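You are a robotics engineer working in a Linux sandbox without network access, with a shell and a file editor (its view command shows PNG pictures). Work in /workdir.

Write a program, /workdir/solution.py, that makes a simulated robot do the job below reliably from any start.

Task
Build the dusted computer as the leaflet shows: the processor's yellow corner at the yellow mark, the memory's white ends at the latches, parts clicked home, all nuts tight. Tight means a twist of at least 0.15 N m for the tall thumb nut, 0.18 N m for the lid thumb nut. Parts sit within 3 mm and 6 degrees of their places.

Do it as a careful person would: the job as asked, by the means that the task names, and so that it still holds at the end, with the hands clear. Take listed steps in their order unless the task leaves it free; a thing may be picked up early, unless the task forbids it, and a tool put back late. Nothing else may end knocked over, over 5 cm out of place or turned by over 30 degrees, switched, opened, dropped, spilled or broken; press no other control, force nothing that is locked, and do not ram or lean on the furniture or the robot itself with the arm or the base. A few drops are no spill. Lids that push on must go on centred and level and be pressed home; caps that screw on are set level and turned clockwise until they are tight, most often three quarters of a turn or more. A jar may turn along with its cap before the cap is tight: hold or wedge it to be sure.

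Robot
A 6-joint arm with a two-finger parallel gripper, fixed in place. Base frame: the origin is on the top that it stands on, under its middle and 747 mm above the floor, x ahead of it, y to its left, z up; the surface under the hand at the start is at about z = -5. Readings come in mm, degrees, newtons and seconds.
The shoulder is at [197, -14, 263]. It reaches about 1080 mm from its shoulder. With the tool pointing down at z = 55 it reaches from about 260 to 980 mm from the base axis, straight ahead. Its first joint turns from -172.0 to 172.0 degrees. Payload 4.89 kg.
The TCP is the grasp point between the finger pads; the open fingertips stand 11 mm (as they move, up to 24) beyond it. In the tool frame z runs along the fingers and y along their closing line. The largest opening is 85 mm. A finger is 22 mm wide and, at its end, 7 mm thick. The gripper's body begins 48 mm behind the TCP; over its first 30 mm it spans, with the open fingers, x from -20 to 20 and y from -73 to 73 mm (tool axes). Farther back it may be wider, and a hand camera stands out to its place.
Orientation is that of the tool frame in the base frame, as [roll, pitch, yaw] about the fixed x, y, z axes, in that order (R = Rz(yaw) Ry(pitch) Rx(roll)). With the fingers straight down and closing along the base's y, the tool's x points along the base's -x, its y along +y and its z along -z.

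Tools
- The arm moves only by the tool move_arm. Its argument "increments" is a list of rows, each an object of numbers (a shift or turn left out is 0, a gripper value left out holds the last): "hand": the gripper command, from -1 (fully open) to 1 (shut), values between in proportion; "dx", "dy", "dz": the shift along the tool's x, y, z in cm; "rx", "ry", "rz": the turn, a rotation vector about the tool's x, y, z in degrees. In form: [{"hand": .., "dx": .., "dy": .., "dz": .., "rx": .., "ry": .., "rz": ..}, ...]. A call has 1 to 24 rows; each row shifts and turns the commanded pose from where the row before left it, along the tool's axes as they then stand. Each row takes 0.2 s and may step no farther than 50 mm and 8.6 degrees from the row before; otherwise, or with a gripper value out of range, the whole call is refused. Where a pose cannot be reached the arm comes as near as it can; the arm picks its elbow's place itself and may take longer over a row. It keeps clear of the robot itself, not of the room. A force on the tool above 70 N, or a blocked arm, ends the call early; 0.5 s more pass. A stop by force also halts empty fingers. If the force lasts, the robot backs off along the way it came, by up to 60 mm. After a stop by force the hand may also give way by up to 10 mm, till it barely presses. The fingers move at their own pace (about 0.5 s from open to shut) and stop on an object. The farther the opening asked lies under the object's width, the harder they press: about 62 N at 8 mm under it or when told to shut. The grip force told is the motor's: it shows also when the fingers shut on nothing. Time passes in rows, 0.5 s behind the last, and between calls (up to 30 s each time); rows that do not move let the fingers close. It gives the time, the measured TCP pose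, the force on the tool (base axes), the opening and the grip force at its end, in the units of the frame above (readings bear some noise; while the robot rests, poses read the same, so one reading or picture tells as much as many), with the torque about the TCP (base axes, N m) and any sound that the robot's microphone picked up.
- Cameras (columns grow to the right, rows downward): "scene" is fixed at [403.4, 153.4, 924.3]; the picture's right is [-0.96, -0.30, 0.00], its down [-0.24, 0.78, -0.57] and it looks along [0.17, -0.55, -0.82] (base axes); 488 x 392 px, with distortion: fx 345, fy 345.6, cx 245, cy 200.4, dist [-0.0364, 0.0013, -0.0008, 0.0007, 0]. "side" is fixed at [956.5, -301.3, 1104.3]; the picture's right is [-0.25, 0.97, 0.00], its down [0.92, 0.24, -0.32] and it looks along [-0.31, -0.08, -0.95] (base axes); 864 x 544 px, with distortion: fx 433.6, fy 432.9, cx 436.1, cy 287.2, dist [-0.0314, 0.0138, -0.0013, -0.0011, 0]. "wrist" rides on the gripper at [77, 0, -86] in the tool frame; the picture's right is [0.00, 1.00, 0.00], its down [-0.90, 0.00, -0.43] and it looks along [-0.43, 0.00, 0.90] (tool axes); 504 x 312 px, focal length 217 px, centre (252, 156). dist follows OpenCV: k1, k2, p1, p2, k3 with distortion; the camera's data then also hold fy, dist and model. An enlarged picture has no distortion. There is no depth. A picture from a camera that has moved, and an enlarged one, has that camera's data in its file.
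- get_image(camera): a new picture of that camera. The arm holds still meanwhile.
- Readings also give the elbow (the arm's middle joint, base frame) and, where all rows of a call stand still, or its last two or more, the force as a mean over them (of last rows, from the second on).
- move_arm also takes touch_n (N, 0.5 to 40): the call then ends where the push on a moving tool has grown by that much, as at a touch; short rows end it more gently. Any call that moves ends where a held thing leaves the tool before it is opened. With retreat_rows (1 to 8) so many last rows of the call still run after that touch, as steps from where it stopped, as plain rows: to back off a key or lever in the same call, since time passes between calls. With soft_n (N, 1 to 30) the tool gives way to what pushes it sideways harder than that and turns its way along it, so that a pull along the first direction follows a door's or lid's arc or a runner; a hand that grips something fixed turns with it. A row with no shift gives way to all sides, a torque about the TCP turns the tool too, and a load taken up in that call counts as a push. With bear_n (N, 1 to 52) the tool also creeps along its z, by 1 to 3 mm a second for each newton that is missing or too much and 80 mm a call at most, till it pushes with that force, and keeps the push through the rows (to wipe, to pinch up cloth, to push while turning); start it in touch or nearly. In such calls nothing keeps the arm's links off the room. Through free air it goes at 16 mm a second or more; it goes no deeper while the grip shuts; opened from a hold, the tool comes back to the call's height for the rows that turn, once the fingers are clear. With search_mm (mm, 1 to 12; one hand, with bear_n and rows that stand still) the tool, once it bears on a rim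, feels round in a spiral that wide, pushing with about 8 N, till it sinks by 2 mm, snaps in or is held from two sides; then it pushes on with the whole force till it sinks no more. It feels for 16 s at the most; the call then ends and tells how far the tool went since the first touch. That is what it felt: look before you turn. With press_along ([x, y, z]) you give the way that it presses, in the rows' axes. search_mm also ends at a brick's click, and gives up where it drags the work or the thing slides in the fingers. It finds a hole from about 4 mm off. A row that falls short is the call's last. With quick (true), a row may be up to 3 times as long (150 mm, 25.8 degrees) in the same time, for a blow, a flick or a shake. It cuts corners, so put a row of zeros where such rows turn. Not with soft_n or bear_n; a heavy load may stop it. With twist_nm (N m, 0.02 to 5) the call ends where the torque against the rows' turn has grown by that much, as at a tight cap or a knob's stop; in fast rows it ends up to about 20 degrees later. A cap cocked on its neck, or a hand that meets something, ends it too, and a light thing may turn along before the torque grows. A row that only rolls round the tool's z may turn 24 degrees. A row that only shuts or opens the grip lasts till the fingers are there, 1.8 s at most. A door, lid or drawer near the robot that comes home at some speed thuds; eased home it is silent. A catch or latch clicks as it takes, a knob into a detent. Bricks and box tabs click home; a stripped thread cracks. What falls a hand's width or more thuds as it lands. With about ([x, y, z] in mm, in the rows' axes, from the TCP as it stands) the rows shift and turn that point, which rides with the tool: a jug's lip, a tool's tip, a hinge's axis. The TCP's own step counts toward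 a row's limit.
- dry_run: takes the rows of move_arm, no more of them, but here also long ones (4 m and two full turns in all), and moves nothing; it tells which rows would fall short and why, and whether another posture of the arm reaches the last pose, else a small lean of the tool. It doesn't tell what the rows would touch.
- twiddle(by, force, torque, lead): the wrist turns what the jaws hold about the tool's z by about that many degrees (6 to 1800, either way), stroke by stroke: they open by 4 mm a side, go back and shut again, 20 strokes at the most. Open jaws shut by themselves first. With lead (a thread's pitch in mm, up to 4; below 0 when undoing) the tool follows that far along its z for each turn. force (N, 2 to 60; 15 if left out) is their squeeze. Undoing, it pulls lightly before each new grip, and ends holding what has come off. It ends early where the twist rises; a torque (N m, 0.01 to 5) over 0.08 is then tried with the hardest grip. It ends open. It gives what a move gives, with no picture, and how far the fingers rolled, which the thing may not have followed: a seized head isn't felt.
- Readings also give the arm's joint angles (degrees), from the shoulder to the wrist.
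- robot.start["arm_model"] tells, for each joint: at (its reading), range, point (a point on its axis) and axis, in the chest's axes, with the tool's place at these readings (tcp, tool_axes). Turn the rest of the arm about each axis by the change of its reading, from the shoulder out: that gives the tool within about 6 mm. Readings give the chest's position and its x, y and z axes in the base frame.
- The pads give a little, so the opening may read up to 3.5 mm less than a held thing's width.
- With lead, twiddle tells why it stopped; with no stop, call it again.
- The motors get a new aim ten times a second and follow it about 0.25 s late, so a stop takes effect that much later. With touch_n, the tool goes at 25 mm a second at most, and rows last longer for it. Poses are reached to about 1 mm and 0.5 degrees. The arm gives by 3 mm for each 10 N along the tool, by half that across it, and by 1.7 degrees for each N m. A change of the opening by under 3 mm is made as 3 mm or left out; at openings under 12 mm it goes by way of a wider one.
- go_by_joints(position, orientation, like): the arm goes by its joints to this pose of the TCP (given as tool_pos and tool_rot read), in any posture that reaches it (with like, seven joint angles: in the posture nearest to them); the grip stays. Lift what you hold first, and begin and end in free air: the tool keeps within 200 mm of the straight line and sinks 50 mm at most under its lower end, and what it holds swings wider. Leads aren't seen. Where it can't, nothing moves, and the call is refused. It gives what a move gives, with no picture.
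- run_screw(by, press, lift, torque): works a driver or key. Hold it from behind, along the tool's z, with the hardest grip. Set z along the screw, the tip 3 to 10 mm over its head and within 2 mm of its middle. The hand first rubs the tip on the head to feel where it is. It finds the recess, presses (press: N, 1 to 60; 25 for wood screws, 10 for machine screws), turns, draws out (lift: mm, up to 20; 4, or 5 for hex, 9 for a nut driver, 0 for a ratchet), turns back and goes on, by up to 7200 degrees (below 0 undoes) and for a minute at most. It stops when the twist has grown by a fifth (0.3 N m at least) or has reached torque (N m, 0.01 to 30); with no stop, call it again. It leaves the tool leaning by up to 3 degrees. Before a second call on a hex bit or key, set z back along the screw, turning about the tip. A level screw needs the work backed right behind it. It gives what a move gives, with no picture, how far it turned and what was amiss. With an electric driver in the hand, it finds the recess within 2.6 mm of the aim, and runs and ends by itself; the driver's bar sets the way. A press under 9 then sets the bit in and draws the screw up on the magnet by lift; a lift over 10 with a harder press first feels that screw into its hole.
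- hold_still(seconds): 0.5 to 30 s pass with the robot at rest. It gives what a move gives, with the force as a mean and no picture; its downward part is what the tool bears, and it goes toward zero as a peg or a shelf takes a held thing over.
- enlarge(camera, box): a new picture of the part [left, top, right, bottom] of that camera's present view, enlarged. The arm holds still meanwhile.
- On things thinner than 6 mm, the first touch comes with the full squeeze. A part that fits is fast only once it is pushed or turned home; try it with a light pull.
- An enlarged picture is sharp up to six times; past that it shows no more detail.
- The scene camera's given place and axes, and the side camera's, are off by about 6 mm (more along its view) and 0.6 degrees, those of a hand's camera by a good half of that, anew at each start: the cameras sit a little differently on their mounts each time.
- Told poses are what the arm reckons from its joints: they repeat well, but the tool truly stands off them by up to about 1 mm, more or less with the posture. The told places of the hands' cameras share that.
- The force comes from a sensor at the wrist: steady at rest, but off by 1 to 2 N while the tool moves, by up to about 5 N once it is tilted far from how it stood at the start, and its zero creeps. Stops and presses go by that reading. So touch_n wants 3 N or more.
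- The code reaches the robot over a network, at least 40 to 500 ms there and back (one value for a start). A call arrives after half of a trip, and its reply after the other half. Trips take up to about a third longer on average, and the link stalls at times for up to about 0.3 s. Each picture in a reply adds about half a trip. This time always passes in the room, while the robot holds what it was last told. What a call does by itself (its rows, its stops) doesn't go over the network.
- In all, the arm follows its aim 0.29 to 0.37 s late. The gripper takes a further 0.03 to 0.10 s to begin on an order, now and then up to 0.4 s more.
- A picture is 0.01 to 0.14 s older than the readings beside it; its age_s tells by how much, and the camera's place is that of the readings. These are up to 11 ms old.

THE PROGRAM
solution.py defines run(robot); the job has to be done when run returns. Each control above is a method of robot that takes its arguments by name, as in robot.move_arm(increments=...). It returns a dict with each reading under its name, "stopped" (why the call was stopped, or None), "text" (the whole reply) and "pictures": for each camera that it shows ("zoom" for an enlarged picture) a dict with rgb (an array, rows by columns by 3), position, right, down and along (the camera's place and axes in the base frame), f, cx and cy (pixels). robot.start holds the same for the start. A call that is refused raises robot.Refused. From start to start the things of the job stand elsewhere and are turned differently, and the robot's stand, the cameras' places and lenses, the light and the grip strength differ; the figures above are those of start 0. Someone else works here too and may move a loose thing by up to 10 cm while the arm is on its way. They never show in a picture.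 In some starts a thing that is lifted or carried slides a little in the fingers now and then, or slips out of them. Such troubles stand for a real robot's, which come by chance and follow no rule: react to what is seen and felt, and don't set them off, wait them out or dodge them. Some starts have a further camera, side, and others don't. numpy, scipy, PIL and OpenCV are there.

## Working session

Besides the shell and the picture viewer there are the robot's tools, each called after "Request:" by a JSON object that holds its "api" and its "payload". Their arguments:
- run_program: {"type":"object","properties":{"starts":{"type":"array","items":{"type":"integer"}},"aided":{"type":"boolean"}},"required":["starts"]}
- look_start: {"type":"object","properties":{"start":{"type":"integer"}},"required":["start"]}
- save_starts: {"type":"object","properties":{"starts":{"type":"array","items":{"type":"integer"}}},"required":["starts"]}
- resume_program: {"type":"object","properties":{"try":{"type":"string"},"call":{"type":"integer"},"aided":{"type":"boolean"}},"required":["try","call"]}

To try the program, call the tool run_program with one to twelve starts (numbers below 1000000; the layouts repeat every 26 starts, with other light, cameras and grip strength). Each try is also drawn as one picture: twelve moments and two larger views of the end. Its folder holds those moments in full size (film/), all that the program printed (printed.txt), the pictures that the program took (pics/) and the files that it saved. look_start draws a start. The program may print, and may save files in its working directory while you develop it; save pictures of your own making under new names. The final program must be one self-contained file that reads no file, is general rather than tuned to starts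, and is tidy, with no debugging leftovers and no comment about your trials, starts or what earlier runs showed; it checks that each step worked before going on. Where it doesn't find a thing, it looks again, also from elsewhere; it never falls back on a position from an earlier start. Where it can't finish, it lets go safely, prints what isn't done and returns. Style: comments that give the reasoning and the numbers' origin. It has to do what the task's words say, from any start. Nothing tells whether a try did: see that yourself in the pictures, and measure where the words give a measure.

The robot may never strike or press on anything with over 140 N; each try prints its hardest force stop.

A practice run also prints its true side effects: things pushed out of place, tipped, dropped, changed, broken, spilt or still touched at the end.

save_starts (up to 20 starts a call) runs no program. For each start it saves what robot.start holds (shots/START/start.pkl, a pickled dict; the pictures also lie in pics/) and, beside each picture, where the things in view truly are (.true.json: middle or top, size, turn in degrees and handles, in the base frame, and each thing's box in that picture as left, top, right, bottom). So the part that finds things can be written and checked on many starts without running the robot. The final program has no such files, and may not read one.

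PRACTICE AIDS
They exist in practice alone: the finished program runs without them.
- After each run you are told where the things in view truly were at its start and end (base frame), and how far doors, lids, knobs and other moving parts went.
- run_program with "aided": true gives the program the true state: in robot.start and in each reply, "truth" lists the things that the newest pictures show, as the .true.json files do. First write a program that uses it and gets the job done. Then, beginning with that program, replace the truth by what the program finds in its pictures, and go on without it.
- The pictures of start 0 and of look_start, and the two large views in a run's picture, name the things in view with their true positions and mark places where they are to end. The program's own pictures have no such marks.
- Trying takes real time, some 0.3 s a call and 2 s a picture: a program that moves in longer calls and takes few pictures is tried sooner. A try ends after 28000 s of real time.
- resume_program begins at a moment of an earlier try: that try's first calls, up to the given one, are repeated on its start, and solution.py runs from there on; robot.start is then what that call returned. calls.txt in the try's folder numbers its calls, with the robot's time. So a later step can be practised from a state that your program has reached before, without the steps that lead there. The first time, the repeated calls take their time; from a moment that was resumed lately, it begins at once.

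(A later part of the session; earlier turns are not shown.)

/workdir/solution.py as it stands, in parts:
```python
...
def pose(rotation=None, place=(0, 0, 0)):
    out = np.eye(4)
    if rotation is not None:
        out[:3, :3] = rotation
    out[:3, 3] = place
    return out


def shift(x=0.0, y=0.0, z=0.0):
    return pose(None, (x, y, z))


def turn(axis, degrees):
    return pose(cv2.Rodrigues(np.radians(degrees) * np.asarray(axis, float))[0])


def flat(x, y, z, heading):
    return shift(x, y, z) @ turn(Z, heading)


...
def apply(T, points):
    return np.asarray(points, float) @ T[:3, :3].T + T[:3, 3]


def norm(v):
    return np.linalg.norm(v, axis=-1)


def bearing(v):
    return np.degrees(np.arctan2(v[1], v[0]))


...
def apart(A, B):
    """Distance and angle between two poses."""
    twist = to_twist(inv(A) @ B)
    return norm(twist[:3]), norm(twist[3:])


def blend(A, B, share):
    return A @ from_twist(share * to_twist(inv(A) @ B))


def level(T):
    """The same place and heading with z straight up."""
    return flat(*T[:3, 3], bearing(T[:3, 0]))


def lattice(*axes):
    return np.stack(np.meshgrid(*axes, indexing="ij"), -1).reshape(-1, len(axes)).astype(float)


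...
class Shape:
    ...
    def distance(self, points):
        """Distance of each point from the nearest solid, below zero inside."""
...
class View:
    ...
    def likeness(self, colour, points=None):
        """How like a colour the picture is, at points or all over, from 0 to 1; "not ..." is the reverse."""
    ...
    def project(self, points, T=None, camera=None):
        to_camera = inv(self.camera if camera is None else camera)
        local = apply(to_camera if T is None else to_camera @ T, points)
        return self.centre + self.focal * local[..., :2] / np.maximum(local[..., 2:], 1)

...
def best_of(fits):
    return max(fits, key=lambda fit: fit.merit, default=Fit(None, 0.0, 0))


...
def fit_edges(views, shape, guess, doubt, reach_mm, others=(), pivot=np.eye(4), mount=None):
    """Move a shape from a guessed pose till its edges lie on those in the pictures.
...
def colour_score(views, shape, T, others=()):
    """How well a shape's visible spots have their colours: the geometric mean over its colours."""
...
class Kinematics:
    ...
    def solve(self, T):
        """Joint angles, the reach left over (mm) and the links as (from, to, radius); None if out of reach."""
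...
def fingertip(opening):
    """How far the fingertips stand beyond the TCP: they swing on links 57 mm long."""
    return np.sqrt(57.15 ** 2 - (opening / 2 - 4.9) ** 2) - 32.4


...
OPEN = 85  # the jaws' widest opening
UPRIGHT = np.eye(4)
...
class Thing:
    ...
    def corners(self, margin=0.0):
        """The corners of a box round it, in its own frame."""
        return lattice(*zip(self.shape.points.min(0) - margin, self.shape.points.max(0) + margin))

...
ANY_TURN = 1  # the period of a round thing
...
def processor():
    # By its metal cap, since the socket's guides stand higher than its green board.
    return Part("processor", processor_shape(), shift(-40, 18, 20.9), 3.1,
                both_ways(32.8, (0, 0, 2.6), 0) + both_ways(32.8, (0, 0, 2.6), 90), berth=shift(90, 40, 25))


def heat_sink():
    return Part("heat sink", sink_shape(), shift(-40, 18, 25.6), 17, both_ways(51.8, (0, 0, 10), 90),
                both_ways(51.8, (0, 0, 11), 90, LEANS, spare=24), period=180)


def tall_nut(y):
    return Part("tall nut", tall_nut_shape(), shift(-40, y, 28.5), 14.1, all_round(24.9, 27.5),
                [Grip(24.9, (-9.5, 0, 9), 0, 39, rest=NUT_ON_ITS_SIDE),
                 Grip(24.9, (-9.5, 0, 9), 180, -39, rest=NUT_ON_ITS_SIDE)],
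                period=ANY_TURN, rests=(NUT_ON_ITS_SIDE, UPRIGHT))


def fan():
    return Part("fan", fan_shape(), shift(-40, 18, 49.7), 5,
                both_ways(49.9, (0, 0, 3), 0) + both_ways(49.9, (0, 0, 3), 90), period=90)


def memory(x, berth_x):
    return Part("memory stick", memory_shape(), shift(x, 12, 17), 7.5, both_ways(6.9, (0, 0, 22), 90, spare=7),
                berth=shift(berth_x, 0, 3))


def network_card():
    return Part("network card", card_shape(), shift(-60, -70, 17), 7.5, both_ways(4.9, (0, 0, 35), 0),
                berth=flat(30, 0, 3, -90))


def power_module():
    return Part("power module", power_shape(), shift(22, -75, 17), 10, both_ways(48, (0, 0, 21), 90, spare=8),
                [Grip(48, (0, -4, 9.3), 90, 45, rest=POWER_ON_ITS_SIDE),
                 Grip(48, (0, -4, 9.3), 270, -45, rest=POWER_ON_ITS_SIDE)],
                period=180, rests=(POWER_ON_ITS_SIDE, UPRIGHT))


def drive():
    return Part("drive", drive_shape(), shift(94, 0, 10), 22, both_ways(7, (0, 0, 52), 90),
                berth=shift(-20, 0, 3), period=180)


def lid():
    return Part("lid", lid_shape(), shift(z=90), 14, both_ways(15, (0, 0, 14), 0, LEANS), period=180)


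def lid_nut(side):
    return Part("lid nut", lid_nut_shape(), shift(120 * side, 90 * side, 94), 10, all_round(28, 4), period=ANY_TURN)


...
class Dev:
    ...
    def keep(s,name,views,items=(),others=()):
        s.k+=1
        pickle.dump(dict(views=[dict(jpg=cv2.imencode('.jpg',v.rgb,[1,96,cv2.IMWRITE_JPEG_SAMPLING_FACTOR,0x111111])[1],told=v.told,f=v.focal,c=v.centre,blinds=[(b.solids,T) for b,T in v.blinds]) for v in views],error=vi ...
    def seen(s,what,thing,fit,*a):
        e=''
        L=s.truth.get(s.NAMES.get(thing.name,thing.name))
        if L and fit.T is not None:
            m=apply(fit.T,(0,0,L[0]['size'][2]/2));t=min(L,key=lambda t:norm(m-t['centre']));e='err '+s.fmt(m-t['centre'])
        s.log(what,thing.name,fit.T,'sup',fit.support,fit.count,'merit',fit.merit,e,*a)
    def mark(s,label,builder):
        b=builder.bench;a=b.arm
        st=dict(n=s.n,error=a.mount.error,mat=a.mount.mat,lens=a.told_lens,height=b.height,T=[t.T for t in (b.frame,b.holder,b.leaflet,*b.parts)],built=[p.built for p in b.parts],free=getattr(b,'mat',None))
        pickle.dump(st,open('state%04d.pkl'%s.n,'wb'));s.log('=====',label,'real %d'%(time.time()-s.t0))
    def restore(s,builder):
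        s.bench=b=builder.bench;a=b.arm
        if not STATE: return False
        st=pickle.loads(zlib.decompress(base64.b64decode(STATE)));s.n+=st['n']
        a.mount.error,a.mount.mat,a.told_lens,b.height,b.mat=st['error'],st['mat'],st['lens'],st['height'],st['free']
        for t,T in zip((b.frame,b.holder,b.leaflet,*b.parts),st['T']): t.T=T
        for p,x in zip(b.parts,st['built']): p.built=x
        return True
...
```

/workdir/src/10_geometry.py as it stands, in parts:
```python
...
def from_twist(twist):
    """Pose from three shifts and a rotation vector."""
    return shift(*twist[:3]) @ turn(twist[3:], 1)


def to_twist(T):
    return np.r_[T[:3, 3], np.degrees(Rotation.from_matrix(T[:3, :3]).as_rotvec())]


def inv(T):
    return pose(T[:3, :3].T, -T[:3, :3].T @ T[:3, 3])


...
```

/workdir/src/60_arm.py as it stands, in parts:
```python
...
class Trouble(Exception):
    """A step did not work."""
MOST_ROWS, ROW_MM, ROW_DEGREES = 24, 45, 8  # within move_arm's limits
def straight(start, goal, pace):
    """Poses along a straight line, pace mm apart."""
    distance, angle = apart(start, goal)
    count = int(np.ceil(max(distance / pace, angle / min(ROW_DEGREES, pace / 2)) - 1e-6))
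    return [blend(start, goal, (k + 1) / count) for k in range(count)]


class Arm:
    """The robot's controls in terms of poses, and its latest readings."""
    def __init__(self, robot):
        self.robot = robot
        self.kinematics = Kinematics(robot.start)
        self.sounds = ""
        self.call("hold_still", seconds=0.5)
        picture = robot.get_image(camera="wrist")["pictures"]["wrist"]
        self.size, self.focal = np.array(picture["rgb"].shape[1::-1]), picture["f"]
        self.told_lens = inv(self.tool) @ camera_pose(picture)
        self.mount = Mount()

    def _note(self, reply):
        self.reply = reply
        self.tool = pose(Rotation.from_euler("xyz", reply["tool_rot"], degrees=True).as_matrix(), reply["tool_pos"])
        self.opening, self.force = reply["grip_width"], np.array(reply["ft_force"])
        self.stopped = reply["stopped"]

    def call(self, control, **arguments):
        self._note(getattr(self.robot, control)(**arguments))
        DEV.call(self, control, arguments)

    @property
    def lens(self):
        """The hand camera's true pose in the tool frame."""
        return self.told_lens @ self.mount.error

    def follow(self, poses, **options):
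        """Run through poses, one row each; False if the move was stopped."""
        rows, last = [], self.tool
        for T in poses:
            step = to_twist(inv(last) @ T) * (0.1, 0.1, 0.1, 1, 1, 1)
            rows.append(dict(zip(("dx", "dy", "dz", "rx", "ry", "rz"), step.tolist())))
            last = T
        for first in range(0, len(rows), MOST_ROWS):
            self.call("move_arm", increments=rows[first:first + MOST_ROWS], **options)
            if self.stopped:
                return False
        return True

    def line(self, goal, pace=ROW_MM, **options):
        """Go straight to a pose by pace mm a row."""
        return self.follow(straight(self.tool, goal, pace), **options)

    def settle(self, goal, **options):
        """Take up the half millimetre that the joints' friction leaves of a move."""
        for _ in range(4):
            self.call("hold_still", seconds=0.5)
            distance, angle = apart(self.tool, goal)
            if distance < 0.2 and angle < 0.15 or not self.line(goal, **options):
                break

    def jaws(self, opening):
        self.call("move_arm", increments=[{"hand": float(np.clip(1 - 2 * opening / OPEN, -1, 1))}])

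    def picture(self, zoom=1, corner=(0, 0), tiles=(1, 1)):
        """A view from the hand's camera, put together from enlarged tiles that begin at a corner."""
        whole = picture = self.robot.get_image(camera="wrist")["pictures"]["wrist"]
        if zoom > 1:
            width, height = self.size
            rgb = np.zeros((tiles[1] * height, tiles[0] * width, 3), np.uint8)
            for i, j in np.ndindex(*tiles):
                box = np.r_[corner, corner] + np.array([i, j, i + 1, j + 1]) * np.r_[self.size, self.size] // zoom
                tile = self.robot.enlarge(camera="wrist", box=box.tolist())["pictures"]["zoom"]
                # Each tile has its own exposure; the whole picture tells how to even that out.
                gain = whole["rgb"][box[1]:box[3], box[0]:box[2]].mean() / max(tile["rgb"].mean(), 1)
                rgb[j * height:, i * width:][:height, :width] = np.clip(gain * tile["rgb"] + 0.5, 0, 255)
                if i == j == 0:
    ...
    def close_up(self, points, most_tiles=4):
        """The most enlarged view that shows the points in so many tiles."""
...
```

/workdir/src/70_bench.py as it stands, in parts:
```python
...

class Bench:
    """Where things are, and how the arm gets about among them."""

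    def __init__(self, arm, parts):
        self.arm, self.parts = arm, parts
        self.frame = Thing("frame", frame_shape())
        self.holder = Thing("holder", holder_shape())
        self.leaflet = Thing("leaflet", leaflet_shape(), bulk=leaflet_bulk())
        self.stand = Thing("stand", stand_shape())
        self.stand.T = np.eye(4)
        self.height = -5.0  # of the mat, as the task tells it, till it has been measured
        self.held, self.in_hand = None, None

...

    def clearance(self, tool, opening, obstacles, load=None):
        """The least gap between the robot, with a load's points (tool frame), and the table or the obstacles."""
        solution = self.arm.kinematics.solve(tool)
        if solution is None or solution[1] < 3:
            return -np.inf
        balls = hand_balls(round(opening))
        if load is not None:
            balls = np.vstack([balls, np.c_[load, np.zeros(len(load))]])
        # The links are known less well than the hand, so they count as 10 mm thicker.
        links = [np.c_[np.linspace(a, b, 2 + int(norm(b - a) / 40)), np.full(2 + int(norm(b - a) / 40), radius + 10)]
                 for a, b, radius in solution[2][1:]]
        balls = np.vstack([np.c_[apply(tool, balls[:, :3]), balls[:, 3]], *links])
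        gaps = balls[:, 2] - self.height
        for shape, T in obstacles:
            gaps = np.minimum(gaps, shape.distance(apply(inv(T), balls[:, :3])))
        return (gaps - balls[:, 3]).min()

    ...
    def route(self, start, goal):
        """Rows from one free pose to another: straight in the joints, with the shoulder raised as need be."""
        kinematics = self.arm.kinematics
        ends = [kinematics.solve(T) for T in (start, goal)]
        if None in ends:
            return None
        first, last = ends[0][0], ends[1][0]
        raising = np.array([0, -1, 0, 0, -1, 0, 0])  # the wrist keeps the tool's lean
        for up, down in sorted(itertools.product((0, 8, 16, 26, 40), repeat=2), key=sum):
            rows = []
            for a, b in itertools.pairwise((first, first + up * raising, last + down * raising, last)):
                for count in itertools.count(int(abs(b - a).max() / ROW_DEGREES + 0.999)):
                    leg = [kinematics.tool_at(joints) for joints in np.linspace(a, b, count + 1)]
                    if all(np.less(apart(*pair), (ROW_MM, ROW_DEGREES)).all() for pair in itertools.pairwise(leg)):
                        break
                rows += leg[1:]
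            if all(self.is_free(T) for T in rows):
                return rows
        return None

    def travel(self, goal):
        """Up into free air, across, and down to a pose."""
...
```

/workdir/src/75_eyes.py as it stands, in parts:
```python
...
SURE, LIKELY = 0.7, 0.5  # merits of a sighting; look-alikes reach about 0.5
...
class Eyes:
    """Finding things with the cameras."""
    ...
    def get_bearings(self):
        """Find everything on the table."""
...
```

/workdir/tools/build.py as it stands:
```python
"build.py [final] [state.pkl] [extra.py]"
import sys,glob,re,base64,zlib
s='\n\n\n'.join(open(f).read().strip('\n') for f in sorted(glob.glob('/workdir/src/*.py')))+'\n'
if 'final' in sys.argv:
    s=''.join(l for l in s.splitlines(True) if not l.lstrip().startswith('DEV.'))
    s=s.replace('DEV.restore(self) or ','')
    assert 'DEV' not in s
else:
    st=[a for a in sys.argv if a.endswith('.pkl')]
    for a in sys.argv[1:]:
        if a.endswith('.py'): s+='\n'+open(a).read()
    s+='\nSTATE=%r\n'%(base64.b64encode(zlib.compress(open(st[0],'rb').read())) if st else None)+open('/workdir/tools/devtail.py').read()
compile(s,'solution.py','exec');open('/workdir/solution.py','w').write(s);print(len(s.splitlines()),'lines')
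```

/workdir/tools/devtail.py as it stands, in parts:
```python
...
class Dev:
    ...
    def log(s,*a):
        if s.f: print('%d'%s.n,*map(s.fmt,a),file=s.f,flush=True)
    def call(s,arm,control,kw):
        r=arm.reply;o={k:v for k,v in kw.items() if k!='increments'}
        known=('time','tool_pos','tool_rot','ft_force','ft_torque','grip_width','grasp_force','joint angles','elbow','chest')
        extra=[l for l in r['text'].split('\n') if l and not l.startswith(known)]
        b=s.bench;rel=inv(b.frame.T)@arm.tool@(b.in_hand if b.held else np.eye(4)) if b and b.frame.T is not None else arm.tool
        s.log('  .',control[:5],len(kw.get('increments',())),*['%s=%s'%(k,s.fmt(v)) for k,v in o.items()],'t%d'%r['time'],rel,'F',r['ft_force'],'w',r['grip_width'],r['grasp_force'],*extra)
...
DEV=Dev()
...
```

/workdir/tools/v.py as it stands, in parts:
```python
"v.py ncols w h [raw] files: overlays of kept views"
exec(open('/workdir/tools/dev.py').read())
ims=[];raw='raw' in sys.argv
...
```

Request:
{"api": "run_program", "payload": {"starts": [0], "aided": true}}

```text
start 0: the program ran to its end; ended at 153 s after 132 calls; force stops 0; side effects: none; picture: runs/009_start0/film.png
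truly, at the start (base frame, mm): computer frame middle [602.0, -449.0, 47.0], turned 127.0 degrees; processor middle [290.0, -174.0, 22.0], turned 133.0 degrees; heat sink middle [782.0, -345.0, 10.0], turned -52.0 degrees; window lid middle [843.0, -692.0, 9.0], turned 127.0 degrees; tall thumb nut middle [547.0, -182.0, 6.0], turned -175.0 degrees; tall thumb nut middle [598.0, -137.0, 6.0], turned 117.0 degrees; cooling fan middle [913.0, -514.0, 2.0], turned -162.0 degrees; memory stick middle [451.0, -289.0, 15.0], turned 133.0 degrees; memory stick middle [424.0, -259.0, 15.0], turned 133.0 degrees; network card middle [359.0, -190.0, 23.0], turned 43.0 degrees; power module middle [522.0, -114.0, 1.0], turned 109.0 degrees; solid state drive middle [394.0, -227.0, 33.0], turned 133.0 degrees; lid thumb nut middle [500.0, -36.0, 3.0], turned 118.0 degrees; lid thumb nut middle [450.0, -83.0, 3.0], turned -10.0 degrees; leaflet middle [374.0, -582.0, 128.0], turned 138.0 degrees; parts holder middle [380.0, -213.0, 8.0], turned 133.0 degrees
truly, at the end (base frame, mm): computer frame middle [602.0, -449.0, 47.0], turned 127.0 degrees; processor middle [290.0, -174.0, 22.0], turned 133.0 degrees; heat sink middle [782.0, -345.0, 10.0], turned -52.0 degrees; window lid middle [843.0, -692.0, 9.0], turned 127.0 degrees; tall thumb nut middle [547.0, -182.0, 6.0], turned -175.0 degrees; tall thumb nut middle [598.0, -137.0, 6.0], turned 117.0 degrees; cooling fan middle [913.0, -514.0, 2.0], turned -162.0 degrees; memory stick middle [451.0, -289.0, 15.0], turned 133.0 degrees; memory stick middle [424.0, -259.0, 15.0], turned 133.0 degrees; network card middle [359.0, -190.0, 23.0], turned 43.0 degrees; power module middle [522.0, -114.0, 1.0], turned 109.0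 degrees; solid state drive middle [394.0, -227.0, 33.0], turned 133.0 degrees; lid thumb nut middle [500.0, -36.0, 3.0], turned 118.0 degrees; lid thumb nut middle [450.0, -83.0, 3.0], turned -10.0 degrees; parts holder middle [380.0, -213.0, 8.0], turned 133.0 degrees; leaflet middle [374.0, -582.0, 128.0], turned 138.0 degrees
```

```bash
cd /workdir && grep -v '^[0-9]*   \.' runs/009_start0/log.txt; tail -9 runs/009_start0/log.txt; df -h /workdir | tail -1; du -sh runs/009_start0
```

```text
6 hints [[0.74 [602.38 -451.95]] [0.61 [605.36 -449.19]] [0.80 [603.88 -451.67]]]
17 find frame <603.3 -443.4 -2.8|-0.1 -0.1 126.7> sup 0.92 1619 merit 0.78 err [1.29 5.51 2.19]
28 find holder <382.6 -206.6 -1.1|0.1 -0.0 132.7> sup 0.96 326 merit 0.87 err [2.64 6.42 3.39]
28 find leaflet <373.8 -575.0 -2.5|-0.0 -0.0 137.7> sup 1.00 140 merit 0.98 err [-0.15 7.02 2.02]
70 calib frame <601.9 -448.5 -5.4|0.0 -0.0 126.9> sup 0.90 11449 merit 0.00 err [-0.06 0.50 -0.36] 7 [-0.50 -3.94 2.05 0.18 -0.07 -0.24]
92 find holder <380.4 -212.6 -4.4|0.1 0.1 132.9> sup 0.96 343 merit 0.89 err [0.39 0.41 0.14]
92 find leaflet <373.2 -581.1 -4.3|-0.0 -0.0 137.9> sup 1.00 140 merit 0.98 err [-0.80 0.92 0.17]
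92 find heat sink <781.2 -345.2 -4.1|-0.1 0.0 127.7> sup 0.84 570 merit 0.84 err [-0.80 -0.16 0.93]
92 find tall nut <590.2 -118.6 -2.9|0.0 -78.0 117.9> sup 0.90 217 merit 0.85 err [0.62 2.41 -5.09]
92 find tall nut <528.6 -182.5 -0.6|0.0 -78.0 -174.7> sup 0.77 202 merit 0.74 err [-0.36 1.16 -2.71]
92 find fan <913.8 -513.6 -7.6|-0.0 -0.0 18.1> sup 0.90 480 merit 0.74 err [0.81 0.36 -2.56]
92 find power module <504.5 -118.9 -1.1|90.0 0.0 109.1> sup 0.96 395 merit 0.96 err [-0.47 1.00 -2.09]
92 find lid <841.5 -691.7 -5.3|0.0 -0.1 126.7> sup 0.89 893 merit 0.71 err [-1.44 0.23 -0.33]
92 find lid nut <500.1 -34.7 -7.1|-0.0 -0.0 0.0> sup 0.97 128 merit 0.97 err [0.11 1.28 -2.64]
92 find lid nut <449.6 -82.1 -6.4|-0.0 -0.0 0.0> sup 0.98 173 merit 0.98 err [-0.40 0.89 -1.89]
92 ===== surveyed real 69
104 touch 0 0.00 24.06 24.54 [0.50 -0.10 0.70]
117 touch 33 32.80 23.56 23.58 [0.30 0.10 0.10]
130 touch 52 52.00 21.16 20.71 [-0.10 0.00 1.00]
132 end real 102.11
126   . move_ 1 t141 <388.3 -2.9 43.1|-179.9 -0.2 5.9> F [0.10 0.00 0.30] w 52.00 0.00 joints allow a turn about the tool's z of: [170.0, -170.0]
127   . hold_ 0 seconds=0.50 t143 <388.4 -2.8 43.0|-179.9 -0.2 5.9> F [0.00 0.00 0.20] w 52.00 0.00 mean force: [-0.03, -0.02, 0.28]
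128   . move_ 1 t144 <387.4 -3.4 43.9|-179.6 0.2 6.4> F [0.20 0.00 0.30] w 52.00 0.10 joints allow a turn about the tool's z of: [170.0, -170.0]
129   . move_ 21 touch_n=3 t148 <387.5 -3.1 37.2|-179.7 0.2 5.9> F [0.20 0.00 0.70] w 52.00 0.10 joints allow a turn about the tool's z of: [170.0, -170.0] stopped in row 16: the force on the tool changed by as much as was asked; the commanded pose now lies on the row's line, as far along as the tool got
130   . hold_ 0 seconds=0.50 t149 <387.6 -3.2 37.2|-179.7 0.2 5.9> F [-0.10 0.00 1.00] w 52.00 0.10 mean force: [0.06, 0.03, 0.96]
130 touch 52 52.00 21.16 20.71 [-0.10 0.00 1.00]
131   . move_ 1 t150 <388.1 -2.2 47.2|179.6 0.0 5.9> F [0.10 0.10 0.00] w 52.00 0.10 joints allow a turn about the tool's z of: [170.0, -170.0]
132   . move_ 5 t152 <388.2 -4.1 158.3|-179.9 0.1 6.4> F [0.00 0.30 0.10] w 52.00 0.00 joints allow a turn about the tool's z of: [170.0, -170.0]
132 end real 102.11
/dev/vda        252G  2.0G   80G   3% /
24M	runs/009_start0
```

```bash
cd /workdir && sed -i "s/'elbow','chest')/'elbow','chest','joints allow','mean force')/" tools/devtail.py && cat > exp/e6.py <<'E'
def run(robot):
    arm=Arm(robot);T0=arm.tool.copy();q0=np.array(arm.reply['joint angles'])
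    cmd=np.eye(4)
    def step(tag,rows,**kw):
        nonlocal cmd
        for r in rows: cmd=cmd@from_twist(np.r_[r,0,0,0].astype(float))
        arm.call('move_arm',increments=[dict(dx=r[0]/10,dy=r[1]/10,dz=r[2]/10) for r in rows],**kw);a=to_twist(inv(T0@cmd)@arm.tool)
        arm.call('hold_still',seconds=1);b=to_twist(inv(T0@cmd)@arm.tool)
        DEV.log('#',tag,cmd[:3,3],a[:3],b)
    for i in range(3): step('zero',[(0,0,0)])
    for i in range(8): step('x+',[(0.2,0,0)])
    for i in range(8): step('x-',[(-0.2,0,0)])
    for i in range(4): step('z+',[(0,0,1)]*4)
    for i in range(4): step('z-',[(0,0,-1)]*4)
    for i in range(4): step('updown',[(0,0,-4),(0,0,2),(0,0,2)])
    for i in range(4): step('touch',[(0,0,1)]*4,touch_n=5)
    for i in range(3): step('big',[(0,0,-30),(0,0,30)])
E
python3 tools/build.py exp/e6.py
```

```text
1278 lines
```

Request:
{"api": "resume_program", "payload": {"try": "009_start0", "call": 132, "aided": true}}

```text
start 0: the program ran to its end; ended at 278 s after 78 calls; force stops 0; side effects: none; picture: runs/010_start0/film.png
truly, at the start (base frame, mm): computer frame middle [602.0, -449.0, 47.0], turned 127.0 degrees; processor middle [290.0, -174.0, 22.0], turned 133.0 degrees; heat sink middle [782.0, -345.0, 10.0], turned -52.0 degrees; window lid middle [843.0, -692.0, 9.0], turned 127.0 degrees; tall thumb nut middle [547.0, -182.0, 6.0], turned -175.0 degrees; tall thumb nut middle [598.0, -137.0, 6.0], turned 117.0 degrees; cooling fan middle [913.0, -514.0, 2.0], turned -162.0 degrees; memory stick middle [451.0, -289.0, 15.0], turned 133.0 degrees; memory stick middle [424.0, -259.0, 15.0], turned 133.0 degrees; network card middle [359.0, -190.0, 23.0], turned 43.0 degrees; power module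 middle [522.0, -114.0, 1.0], turned 109.0 degrees; solid state drive middle [394.0, -227.0, 33.0], turned 133.0 degrees; lid thumb nut middle [500.0, -36.0, 3.0], turned 118.0 degrees; lid thumb nut middle [450.0, -83.0, 3.0], turned -10.0 degrees; leaflet middle [374.0, -582.0, 128.0], turned 138.0 degrees; parts holder middle [380.0, -213.0, 8.0], turned 133.0 degrees
truly, at the end (base frame, mm): computer frame middle [602.0, -449.0, 47.0], turned 127.0 degrees; processor middle [290.0, -174.0, 22.0], turned 133.0 degrees; heat sink middle [782.0, -345.0, 10.0], turned -52.0 degrees; window lid middle [843.0, -692.0, 9.0], turned 127.0 degrees; tall thumb nut middle [547.0, -182.0, 6.0], turned -175.0 degrees; tall thumb nut middle [598.0, -137.0, 6.0], turned 117.0 degrees; cooling fan middle [913.0, -514.0, 2.0], turned -162.0 degrees; memory stick middle [451.0, -289.0, 15.0], turned 133.0 degrees; memory stick middle [424.0, -259.0, 15.0], turned 133.0 degrees; network card middle [359.0, -190.0, 23.0], turned 43.0 degrees; power module middle [522.0, -114.0, 1.0], turned 109.0 degrees; solid state drive middle [394.0, -227.0, 33.0], turned 133.0 degrees; lid thumb nut middle [500.0, -36.0, 3.0], turned 118.0 degrees; lid thumb nut middle [450.0, -83.0, 3.0], turned -10.0 degrees; parts holder middle [380.0, -213.0, 8.0], turned 133.0 degrees; leaflet middle [374.0, -582.0, 128.0], turned 138.0 degrees
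```

```bash
cd /workdir && grep '#' $(ls -td runs/*/ | head -1)log.txt | cut -d' ' -f3-
```

```text
zero [0.00 0.00 0.00] [0.00 0.00 0.00] [0.00 0.00 0.00 0.00 0.00 0.00]
zero [0.00 0.00 0.00] [0.00 0.00 0.00] [0.00 0.00 0.00 0.00 0.00 0.00]
zero [0.00 0.00 0.00] [0.00 0.00 0.00] [0.00 0.00 0.00 0.00 0.00 0.00]
x+ [0.20 0.00 0.00] [-0.20 0.00 0.00] [-0.20 0.00 0.00 0.00 0.00 0.00]
x+ [0.40 0.00 0.00] [-0.40 -0.00 0.00] [-0.40 -0.00 0.00 0.00 0.00 0.00]
x+ [0.60 0.00 0.00] [-0.60 0.00 0.00] [-0.60 0.00 0.00 0.00 0.00 0.00]
x+ [0.80 0.00 0.00] [-0.80 0.00 0.00] [-0.80 0.00 0.00 0.00 0.00 0.00]
x+ [1.00 0.00 0.00] [0.07 0.32 -0.30] [-0.00 0.25 -0.30 0.00 0.00 0.00]
x+ [1.20 0.00 0.00] [-0.20 0.25 -0.30] [-0.20 0.25 -0.30 0.00 0.00 0.00]
x+ [1.40 0.00 0.00] [-0.47 0.33 -0.30] [-0.47 0.33 -0.30 0.00 0.00 0.00]
x+ [1.60 0.00 0.00] [-0.67 0.33 -0.30] [-0.67 0.33 -0.30 0.00 0.00 0.00]
x- [1.40 0.00 0.00] [-0.40 0.25 -0.30] [-0.40 0.25 -0.30 0.00 0.00 0.00]
x- [1.20 0.00 0.00] [-0.20 0.25 -0.30] [-0.20 0.25 -0.30 0.00 0.00 0.00]
x- [1.00 0.00 0.00] [-0.07 0.33 -0.30] [-0.07 0.33 -0.30 0.00 0.00 0.00]
x- [0.80 0.00 0.00] [0.13 0.33 -0.30] [0.13 0.33 -0.30 0.00 0.00 0.00]
x- [0.60 0.00 0.00] [-0.60 -0.00 -0.10] [-0.53 0.07 -0.10 0.00 0.00 0.00]
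x- [0.40 0.00 0.00] [-0.33 0.07 -0.10] [-0.33 0.07 -0.10 0.00 0.00 0.00]
x- [0.20 0.00 0.00] [-0.13 0.07 -0.10] [-0.13 0.07 -0.10 0.00 0.00 0.00]
x- [0.00 0.00 0.00] [0.07 0.07 -0.10] [0.07 0.07 -0.10 0.00 0.00 0.00]
z+ [0.00 0.00 4.00] [0.22 0.21 -0.20] [0.15 0.14 -0.20 0.00 0.00 0.00]
z+ [0.00 0.00 8.00] [-0.06 0.23 -0.00] [-0.21 0.23 -0.10 0.00 0.00 0.00]
z+ [0.00 0.00 12.00] [0.08 0.23 0.20] [0.08 0.23 0.20 0.00 0.00 0.00]
z+ [0.00 0.00 16.00] [-0.07 0.10 0.20] [-0.07 0.10 0.20 0.00 0.00 0.00]
z- [0.00 0.00 12.00] [-0.06 0.24 0.10] [-0.14 0.17 0.10 0.00 0.00 0.00]
z- [0.00 0.00 8.00] [0.07 0.08 0.20] [0.07 0.08 0.20 0.00 0.00 0.00]
z- [0.00 0.00 4.00] [0.22 0.21 0.70] [0.22 0.21 0.70 0.00 0.00 0.00]
z- [0.00 0.00 0.00] [0.08 0.21 0.40] [0.15 0.28 0.40 0.00 0.00 0.00]
updown [0.00 0.00 0.00] [-0.50 -0.20 0.00] [-0.50 -0.20 0.10 0.00 0.00 0.00]
updown [0.00 0.00 0.00] [-0.50 -0.20 0.40] [-0.43 -0.13 0.40 0.00 0.00 0.00]
updown [0.00 0.00 0.00] [-0.43 -0.13 0.50] [-0.43 -0.13 0.50 0.00 0.00 0.00]
updown [0.00 0.00 0.00] [-0.36 -0.20 -0.20] [-0.29 -0.13 -0.20 0.00 0.00 0.00]
touch [0.00 0.00 4.00] [-0.50 -0.19 -0.30] [-0.50 -0.19 -0.40 0.00 0.00 0.00]
touch [0.00 0.00 8.00] [-0.49 0.10 -0.00] [-0.49 0.10 -0.00 0.00 0.00 0.00]
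touch [0.00 0.00 12.00] [-0.51 -0.32 -0.20] [-0.43 -0.25 -0.20 0.00 0.00 0.00]
touch [0.00 0.00 16.00] [-0.63 0.12 -0.00] [-0.71 0.05 -0.10 0.00 0.00 0.00]
big [0.00 0.00 16.00] [-0.20 0.39 -0.20] [0.22 0.23 -0.20 0.00 0.00 0.00]
big [0.00 0.00 16.00] [0.01 0.31 -0.20] [0.08 0.24 -0.10 0.00 0.00 0.00]
big [0.00 0.00 16.00] [0.22 0.37 -0.50] [0.29 0.30 -0.40 0.00 0.00 0.00]
```

```bash
cd /workdir
python3 - <<'E'
p='/workdir/src/60_arm.py';s=open(p).read()
a=s.index('    def call(self');b=s.index('    @property')
s=s[:a]+'''    def call(self, control, **arguments):
        self._note(getattr(self.robot, control)(**arguments))
        DEV.call(self, control, arguments)

    def rest(self):
        self.call("hold_still", seconds=0.5)

'''+s[b:]
s=s.replace('''        self.call("hold_still", seconds=0.5)
        picture''','''        self.rest()
        self.aim = self.tool  # where the arm is told to be, as far as that is known
        picture''')
a=s.index('    def follow');b=s.index('    def jaws')
s=s[:a]+'''    def follow(self, poses, **options):
        """Run through poses, one row each; False if the move was stopped."""
        for first in range(0, len(poses), MOST_ROWS):
            leg = [self.aim, *poses[first:first + MOST_ROWS]]
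            steps = [to_twist(inv(a) @ b) * (0.1, 0.1, 0.1, 1, 1, 1) for a, b in itertools.pairwise(leg)]
            rows = [dict(zip(("dx", "dy", "dz", "rx", "ry", "rz"), step.tolist())) for step in steps]
            self.call("move_arm", increments=rows, **options)
            # A small miss is mostly chance; making up for all of it would only add to the next one.
            self.aim = blend(leg[-1], self.tool, 0.35 if apart(leg[-1], self.tool)[0] < 1.5 else 1)
            if self.stopped:
                self.aim = self.tool
                return False
        return True

    def line(self, goal, pace=20, **options):
        """Go straight to a pose by pace mm a row."""
        return self.follow(straight(self.aim, goal, pace), **options)

    def rise(self, height, pace=20, **options):
        return self.line(shift(z=height) @ self.aim, pace, **options)

    def settle(self, goal, distance=0.35, angle=0.3):
        """Come down on a pose afresh till the miss is small: the arm ignores steps under a millimetre."""
        for _ in range(8):
            miss = goal[:3, 3] - self.tool[:3, 3]
            askew = apart(self.tool, goal)[1] > angle
            if norm(miss * (1, 1, 0.5)) < distance and not askew:
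                return
            self.follow([shift(z=2) @ goal @ turn(Z, 1.2 * askew), goal, goal])

    def bear(self, force, rows=4, **options):
        """Push straight down with a force for a while."""
        self.call("move_arm", increments=[{"dz": 0.0}] * rows, bear_n=force,
                  press_along=(-self.tool[2, :3]).tolist(), **options)
        self.aim = self.tool

    def ease(self):
        """Take the push off. The arm gives by 0.3 mm a newton, and would spring on if the jaws opened."""
        for _ in range(3):
            if self.force[2] < 4:
                return
            self.rise(0.28 * self.force[2], 3)
            self.aim = self.tool

'''+s[b:]
open(p,'w').write(s)
p='/workdir/src/75_eyes.py';s=open(p).read()
s=s.rstrip()+'''
        self.map_mat()

    def map_mat(self):
        """Note the mat's outline: the patch of its colour that lies round the frame."""
        steps = np.arange(-700, 700, 4)
        cells = lattice(steps, steps, (0,)) + self.bench.frame.T[:3, 3]
        is_mat = np.any([view.inside(view.project(cells)) & (view.likeness("mat", cells) > 0.7)
                         for view in self.panoramas], axis=0)
        grid = cv2.erode(is_mat.reshape(len(steps), -1).astype(np.uint8), np.ones((3, 3)))
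        labels = cv2.connectedComponents(grid)[1].ravel()
        beside = labels[self.bench.frame.shape.distance(apply(inv(self.bench.frame.T), cells)) < 20]
        self.bench.mat = cv2.convexHull(np.float32(cells[np.isin(labels, beside[beside > 0]), :2]))

    def frame_on(self, thing, T, margin=10, most_tiles=2):
        return self.arm.close_up(apply(T, thing.corners(margin)), most_tiles)

    def refit(self, thing, views, guess, doubt, reach, pivot=UPRIGHT, more=()):
        """Fit a thing near a guess, and judge the fit by its edges and colours."""
        others = [*self.bench.obstacles(thing), *more]
        fit = fit_edges(views, thing.shape, guess, doubt, reach, others, pivot)
        fit.merit = fit.support * colour_score(views, thing.shape, fit.T, others)
        DEV.seen("refit", thing, fit, "by", to_twist(inv(guess @ pivot) @ fit.T @ pivot))
        return fit

    def look_at(self, part, views):
        """Add a view of a lying part to views and correct its pose; False if it does not lie there."""
        views.append(self.frame_on(part, part.T))
        # Cards lean in the holder's slots, and a part beside the mat lies 2 mm lower.
        doubt = (3, 3, 0.1, 3, 3, 3) if part.berth is not None else (4, 4, 1 if views[1:] else 0.1, 0.1, 0.1, 5)
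        pivot = pose(part.T[:3, :3].T)
        fit = best_of(self.refit(part, views, part.T, doubt, reach, pivot) for reach in (1.5, 4))
        DEV.keep("look", views, [(part, fit.T)], self.bench.obstacles(part))
        if fit.merit > LIKELY:
            part.T = fit.T
        return fit.merit > LIKELY

    def look_in_hand(self, view):
        """Correct how the held part sits in the hand: it can slide and swivel between the pads."""
        bench, part = self.bench, self.bench.held
        pads = inv(bench.in_hand) @ shift(z=fingertip(self.arm.opening) - 5)
        fit = best_of(self.refit(part, [view], self.arm.tool @ bench.in_hand, (2, 0.3, 0.1, 0.1, 2, 0.5), reach, pads)
                      for reach in (1, 3))
        if fit.merit > 0.3:
            bench.in_hand = inv(self.arm.tool) @ fit.T
        return fit

    def look_at_seat(self, seat):
        """Correct the frame's pose and the held part's from one picture, so that the camera's errors cancel."""
        bench, part, frame = self.bench, self.bench.held, self.bench.frame
        view = self.arm.close_up(np.vstack([apply(self.arm.tool @ bench.in_hand, part.corners(5)),
                                            apply(frame.T @ seat, lattice((-45, 45), (-45, 45), (0,)))]), 6)
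        held = self.look_in_hand(view)
        fit = self.refit(frame, [view], frame.T, (2, 2, 0.05, 0.02, 0.02, 0.5), 2, seat, [(part.shape, held.T)])
        DEV.keep("seat", [view], [(part, held.T), (frame, fit.T)], bench.obstacles(frame))
        bench.move_frame(fit.T)


'''
open(p,'w').write(s)
p='/workdir/src/70_bench.py';s=open(p).read()
s=s.replace('''    def clearance(''','''    def move_frame(self, T):
        for part in self.parts:
            if part.built:
                part.T = T @ inv(self.frame.T) @ part.T
        self.frame.T = T

    def clearance(''')
s=s.replace("        self.held, self.in_hand = None, None","        self.mat = None  # its outline\n        self.held, self.in_hand = None, None")
s=s.rstrip()+'''

    def awkwardness(self, part, grip, T):
        """What speaks against holding a part at a pose with a grip: infinite if the hand cannot get there."""
        obstacles, worst = self.obstacles(part), 0
        for rise in (0, 20, 60):
            tool = shift(z=rise) @ T @ grip.T
            gap = self.clearance(tool, grip.opening, obstacles)
            if gap < -0.3:
                return np.inf
            joints, spare, _ = self.arm.kinematics.solve(tool)
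            worst = max(worst, 2 * max(0, 8 - gap) + max(0, 20 - spare) + max(0, abs(joints[6]) - 150) / 2)
        return worst

    def seats(self, part):
        return [part.seat @ turn(Z, angle) for angle in range(0, 360, max(part.period, 20))]

    def direct_way(self, part, T):
        """The best (cost, grip, seat) for building a part in from a pose, if there is one."""
        if T[2, 2] < 0.95:
            return None
        picks = sorted(((grip.cost + self.awkwardness(part, grip, level(T)), grip) for grip in part.grips), key=first)
        best = None
        for cost, grip in picks[:1] if part.period == ANY_TURN else picks:
            for seat in self.seats(part):
                if cost < (best[0] if best else np.inf):
                    total = cost + self.awkwardness(part, grip, self.frame.T @ seat)
                    if total < (best[0] if best else np.inf):
                        best = total, grip, seat
        return best

    def free_spots(self, part):
        """Places on the mat to put a part down, roomy and near ones first."""
        radius = norm(part.corners()[:, :2]).max()
        steps = np.arange(-700, 700, 20)
        spots = lattice(steps, steps, (0,)) + (*self.frame.T[:2, 3], self.height)
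        inside = np.array([cv2.pointPolygonTest(self.mat, spot[:2].tolist(), True) for spot in spots])
        spots = spots[(inside > radius + 10) & (abs(norm(spots[:, :2] - self.arm.kinematics.root[:2]) - 620) < 270)]
        room = np.min([shape.distance(apply(inv(T), spots)) for shape, T in self.obstacles(part)], axis=0) - radius
        chosen = []
        for k in np.argsort(norm(spots - part.T[:3, 3]) / 15 - np.minimum(room, 60)):
            if room[k] > 8 and all(norm(spots[k] - spot) > 45 for spot in chosen):
                chosen.append(spots[k])
        return chosen

    def way_round(self, part):
        """The best (cost, grip, pose) for putting a part down where a direct way leads on from, if any."""
        ways, lie = [], part.rests[0] if part.T[2, 2] < 0.95 else UPRIGHT
        picks = sorted(((grip.cost + self.awkwardness(part, grip, part.T), grip) for grip in part.fetching), key=first)
        picks = [pick for pick in picks[:3] if pick[0] < np.inf]
        for rank, spot in enumerate(self.free_spots(part) if picks else ()):
            for (cost, grip), heading in itertools.product(picks, range(0, 360, 30)):
                T = flat(*spot, heading)
                cost += rank + self.awkwardness(part, grip, T)
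                if cost < min(ways, key=first, default=(np.inf,))[0] and self.direct_way(part, T):
                    ways.append((cost, grip, T))
            if ways and rank >= 3:
                break
        return min(ways, key=first, default=None)


'''
s=s.replace("first, last = ends[0][0], ends[1][0]","begin, end = ends[0][0], ends[1][0]").replace("(first, first + up * raising, last + down * raising, last)","(begin, begin + up * raising, end + down * raising, end)")
s=s.replace('''

class Bench''','''

def first(entry):
    return entry[0]


class Bench''').replace("ways, lie = [], part.rests[0] if part.T[2, 2] < 0.95 else UPRIGHT","ways = []")
open(p,'w').write(s)
E
cat > src/80_builder.py <<'E'
# ----------------------------------------------------------------- builder

class Builder:
    """The steps of the job."""

    def __init__(self, robot):
        self.arm = Arm(robot)
        self.parts = [processor(), heat_sink(), tall_nut(-26), tall_nut(62), fan(), memory(18, -104), memory(44, -64),
                      network_card(), power_module(), drive(), lid(), lid_nut(1), lid_nut(-1)]
        self.bench = Bench(self.arm, self.parts)
        self.eyes = Eyes(self.bench)

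    def grasp(self, part, grip):
        arm, bench, views = self.arm, self.bench, []

        def goal(rise):
            return shift(z=rise) @ (level(part.T) if part.T[2, 2] > 0.95 else part.T) @ grip.T

        bench.travel(goal(70))
        arm.jaws(OPEN if grip.width < 20 else grip.opening)
        if not self.eyes.look_at(part, views):
            raise Trouble("not there")
        arm.jaws(grip.opening)
        arm.line(goal(22), 10, touch_n=6)
        if not self.eyes.look_at(part, views):
            raise Trouble("not there")
        arm.settle(goal(22), 0.5)
        if not arm.line(goal(0), 4, touch_n=5):
            raise Trouble("touched")
        DEV.keep("before", [self.eyes.frame_on(part, part.T)], [(part, part.T)])
        arm.jaws(0)
        bench.held, bench.in_hand = part, inv(arm.tool) @ goal(0) @ inv(grip.T)
        view = self.eyes.frame_on(part, part.T)
        fit = self.eyes.look_in_hand(view)
        DEV.keep("gripped", [view], [(part, fit.T)])
        arm.rise(25, 5)

    def let_go(self, opening):
        arm, bench = self.arm, self.bench
        arm.ease()
        bench.held.T, bench.held = arm.tool @ bench.in_hand, None
        arm.jaws(opening)

    def set_down(self, grip, T):
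        arm, bench = self.arm, self.bench
        part = bench.held
        bench.travel(shift(z=25) @ T @ inv(bench.in_hand))
        view = self.eyes.frame_on(part, arm.tool @ bench.in_hand)
        fit = self.eyes.look_in_hand(view)
        DEV.keep("setdown", [view], [(part, fit.T)])
        arm.line(shift(z=5) @ T @ inv(bench.in_hand), 5, touch_n=4)
        arm.line(shift(z=-4) @ T @ inv(bench.in_hand), 1, touch_n=3)
        self.let_go(grip.opening)
        part.T = flat(*part.T[:2, 3], bench.height, bearing(part.T[:3, 0]))
        arm.rise(40, 8)

    def put_in(self, part, grip, seat):
        arm, bench = self.arm, self.bench

        def goal(rise):
            return shift(z=rise) @ bench.frame.T @ seat @ inv(bench.in_hand)

        def height():
            return (inv(bench.frame.T @ seat) @ arm.tool @ bench.in_hand)[2, 3]

        bench.travel(goal(part.depth + 30))
        self.eyes.look_at_seat(seat)
        arm.line(goal(part.depth + 4), 5, touch_n=4)
        self.eyes.look_at_seat(seat)
        arm.settle(goal(part.depth + 3))
        arm.line(goal(-3), 1, touch_n=3.5)
        DEV.log("height", height())
        if "nut" in part.name:
            arm.bear(5)
            for _ in range(4):
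                arm.call("twiddle", by=1800, force=30, torque=0.25, lead=1.0)
                if "twist" in arm.reply["text"]:
                    break
            arm.aim = arm.tool
        elif part.name in ("memory stick", "network card", "power module", "drive", "fan"):
            for force in (10, 20, 30, 45):
                arm.bear(force)
                DEV.log("height", height())
        DEV.keep("in", [self.eyes.frame_on(part, bench.frame.T @ seat, 20)], [(part, arm.tool @ bench.in_hand)])
        self.let_go(grip.opening)
        arm.rise(50, 8)
        arm.jaws(OPEN)
        view = self.eyes.frame_on(part, bench.frame.T @ seat, 20)
        fit = self.eyes.refit(part, [view], bench.frame.T @ seat, (0.3, 0.3, 3, 2, 2, 1), 3)
        DEV.keep("built", [view], [(part, fit.T)])
        part.T, part.built = bench.frame.T @ seat, True

    def build(self, part):
        way = self.bench.direct_way(part, part.T)
        if way is None:
            cost, grip, T = self.bench.way_round(part)
            DEV.log("fetch", cost, grip.T, T)
            self.grasp(part, grip)
            self.set_down(grip, T)
            DEV.mark("fetched", self)
            way = self.bench.direct_way(part, part.T)
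        cost, grip, seat = way
        DEV.log("way", cost, grip.T, seat)
        self.grasp(part, grip)
        self.put_in(part, grip, seat)

    def work(self):
        DEV.restore(self) or self.eyes.get_bearings()
        for part in self.parts:
            if not part.built:
                DEV.mark(part.name, self)
                self.build(part)


def run(robot):
    Builder(robot).work()
E
python3 - <<'E'
p='/workdir/tools/build.py';s=open(p).read()
s=s.replace("""    s=''.join(l for l in s.splitlines(True) if not l.lstrip().startswith('DEV.'))
    s=s.replace('DEV.restore(self) or ','')
""","""    s=s.replace('DEV.restore(self) or ','')
    s=''.join(l for l in s.splitlines(True) if not l.lstrip().startswith('DEV.'))
""");open(p,'w').write(s)
E
cat > tools/l <<'E'
#!/bin/bash
# newest run dir
ls -d /workdir/runs/*/ | sort | tail -1
E
chmod +x tools/l; python3 tools/build.py
```

```text
1525 lines
```

Request:
{"api": "run_program", "payload": {"starts": [0], "aided": true}}

```text
start 0: the program ran to its end; ended at 145 s after 143 calls; force stops 0; side effects: oc frame is still touched; picture: runs/011_start0/film.png
truly, at the start (base frame, mm): computer frame middle [602.0, -449.0, 47.0], turned 127.0 degrees; processor middle [290.0, -174.0, 22.0], turned 133.0 degrees; heat sink middle [782.0, -345.0, 10.0], turned -52.0 degrees; window lid middle [843.0, -692.0, 9.0], turned 127.0 degrees; tall thumb nut middle [547.0, -182.0, 6.0], turned -175.0 degrees; tall thumb nut middle [598.0, -137.0, 6.0], turned 117.0 degrees; cooling fan middle [913.0, -514.0, 2.0], turned -162.0 degrees; memory stick middle [451.0, -289.0, 15.0], turned 133.0 degrees; memory stick middle [424.0, -259.0, 15.0], turned 133.0 degrees; network card middle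 [359.0, -190.0, 23.0], turned 43.0 degrees; power module middle [522.0, -114.0, 1.0], turned 109.0 degrees; solid state drive middle [394.0, -227.0, 33.0], turned 133.0 degrees; lid thumb nut middle [500.0, -36.0, 3.0], turned 118.0 degrees; lid thumb nut middle [450.0, -83.0, 3.0], turned -10.0 degrees; leaflet middle [374.0, -582.0, 128.0], turned 138.0 degrees; parts holder middle [380.0, -213.0, 8.0], turned 133.0 degrees
truly, at the end (base frame, mm): computer frame middle [748.0, -369.0, 106.0], turned -142.0 degrees; processor middle [267.0, -150.0, 13.0], turned 133.0 degrees; heat sink middle [782.0, -345.0, 10.0], turned -52.0 degrees; window lid middle [843.0, -692.0, 9.0], turned 127.0 degrees; tall thumb nut middle [547.0, -182.0, 6.0], turned -175.0 degrees; tall thumb nut middle [598.0, -137.0, 6.0], turned 117.0 degrees; cooling fan middle [913.0, -514.0, 2.0], turned -162.0 degrees; memory stick middle [451.0, -289.0, 15.0], turned 133.0 degrees; memory stick middle [424.0, -260.0, 15.0], turned 133.0 degrees; network card middle [359.0, -190.0, 23.0], turned 43.0 degrees; power module middle [522.0, -114.0, 1.0], turned 109.0 degrees; solid state drive middle [394.0, -227.0, 33.0], turned 133.0 degrees; lid thumb nut middle [500.0, -36.0, 3.0], turned 118.0 degrees; lid thumb nut middle [450.0, -83.0, 3.0], turned -10.0 degrees
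Traceback (most recent call last):
  File "solution.py", line 1523, in run
    try: _run(DEV.wrap(robot))
         ~~~~^^^^^^^^^^^^^^^^^
  File "solution.py", line 1463, in run
    Builder(robot).work()
    ~~~~~~~~~~~~~~~~~~~^^
  File "solution.py", line 1459, in work
    self.build(part)
    ~~~~~~~~~~^^^^^^
  File "solution.py", line 1451, in build
    self.grasp(part, grip)
    ~~~~~~~~~~^^^^^^^^^^^^
  File "solution.py", line 1369, in grasp
    raise Trouble("not there")
<run_path>.Trouble: not there
```

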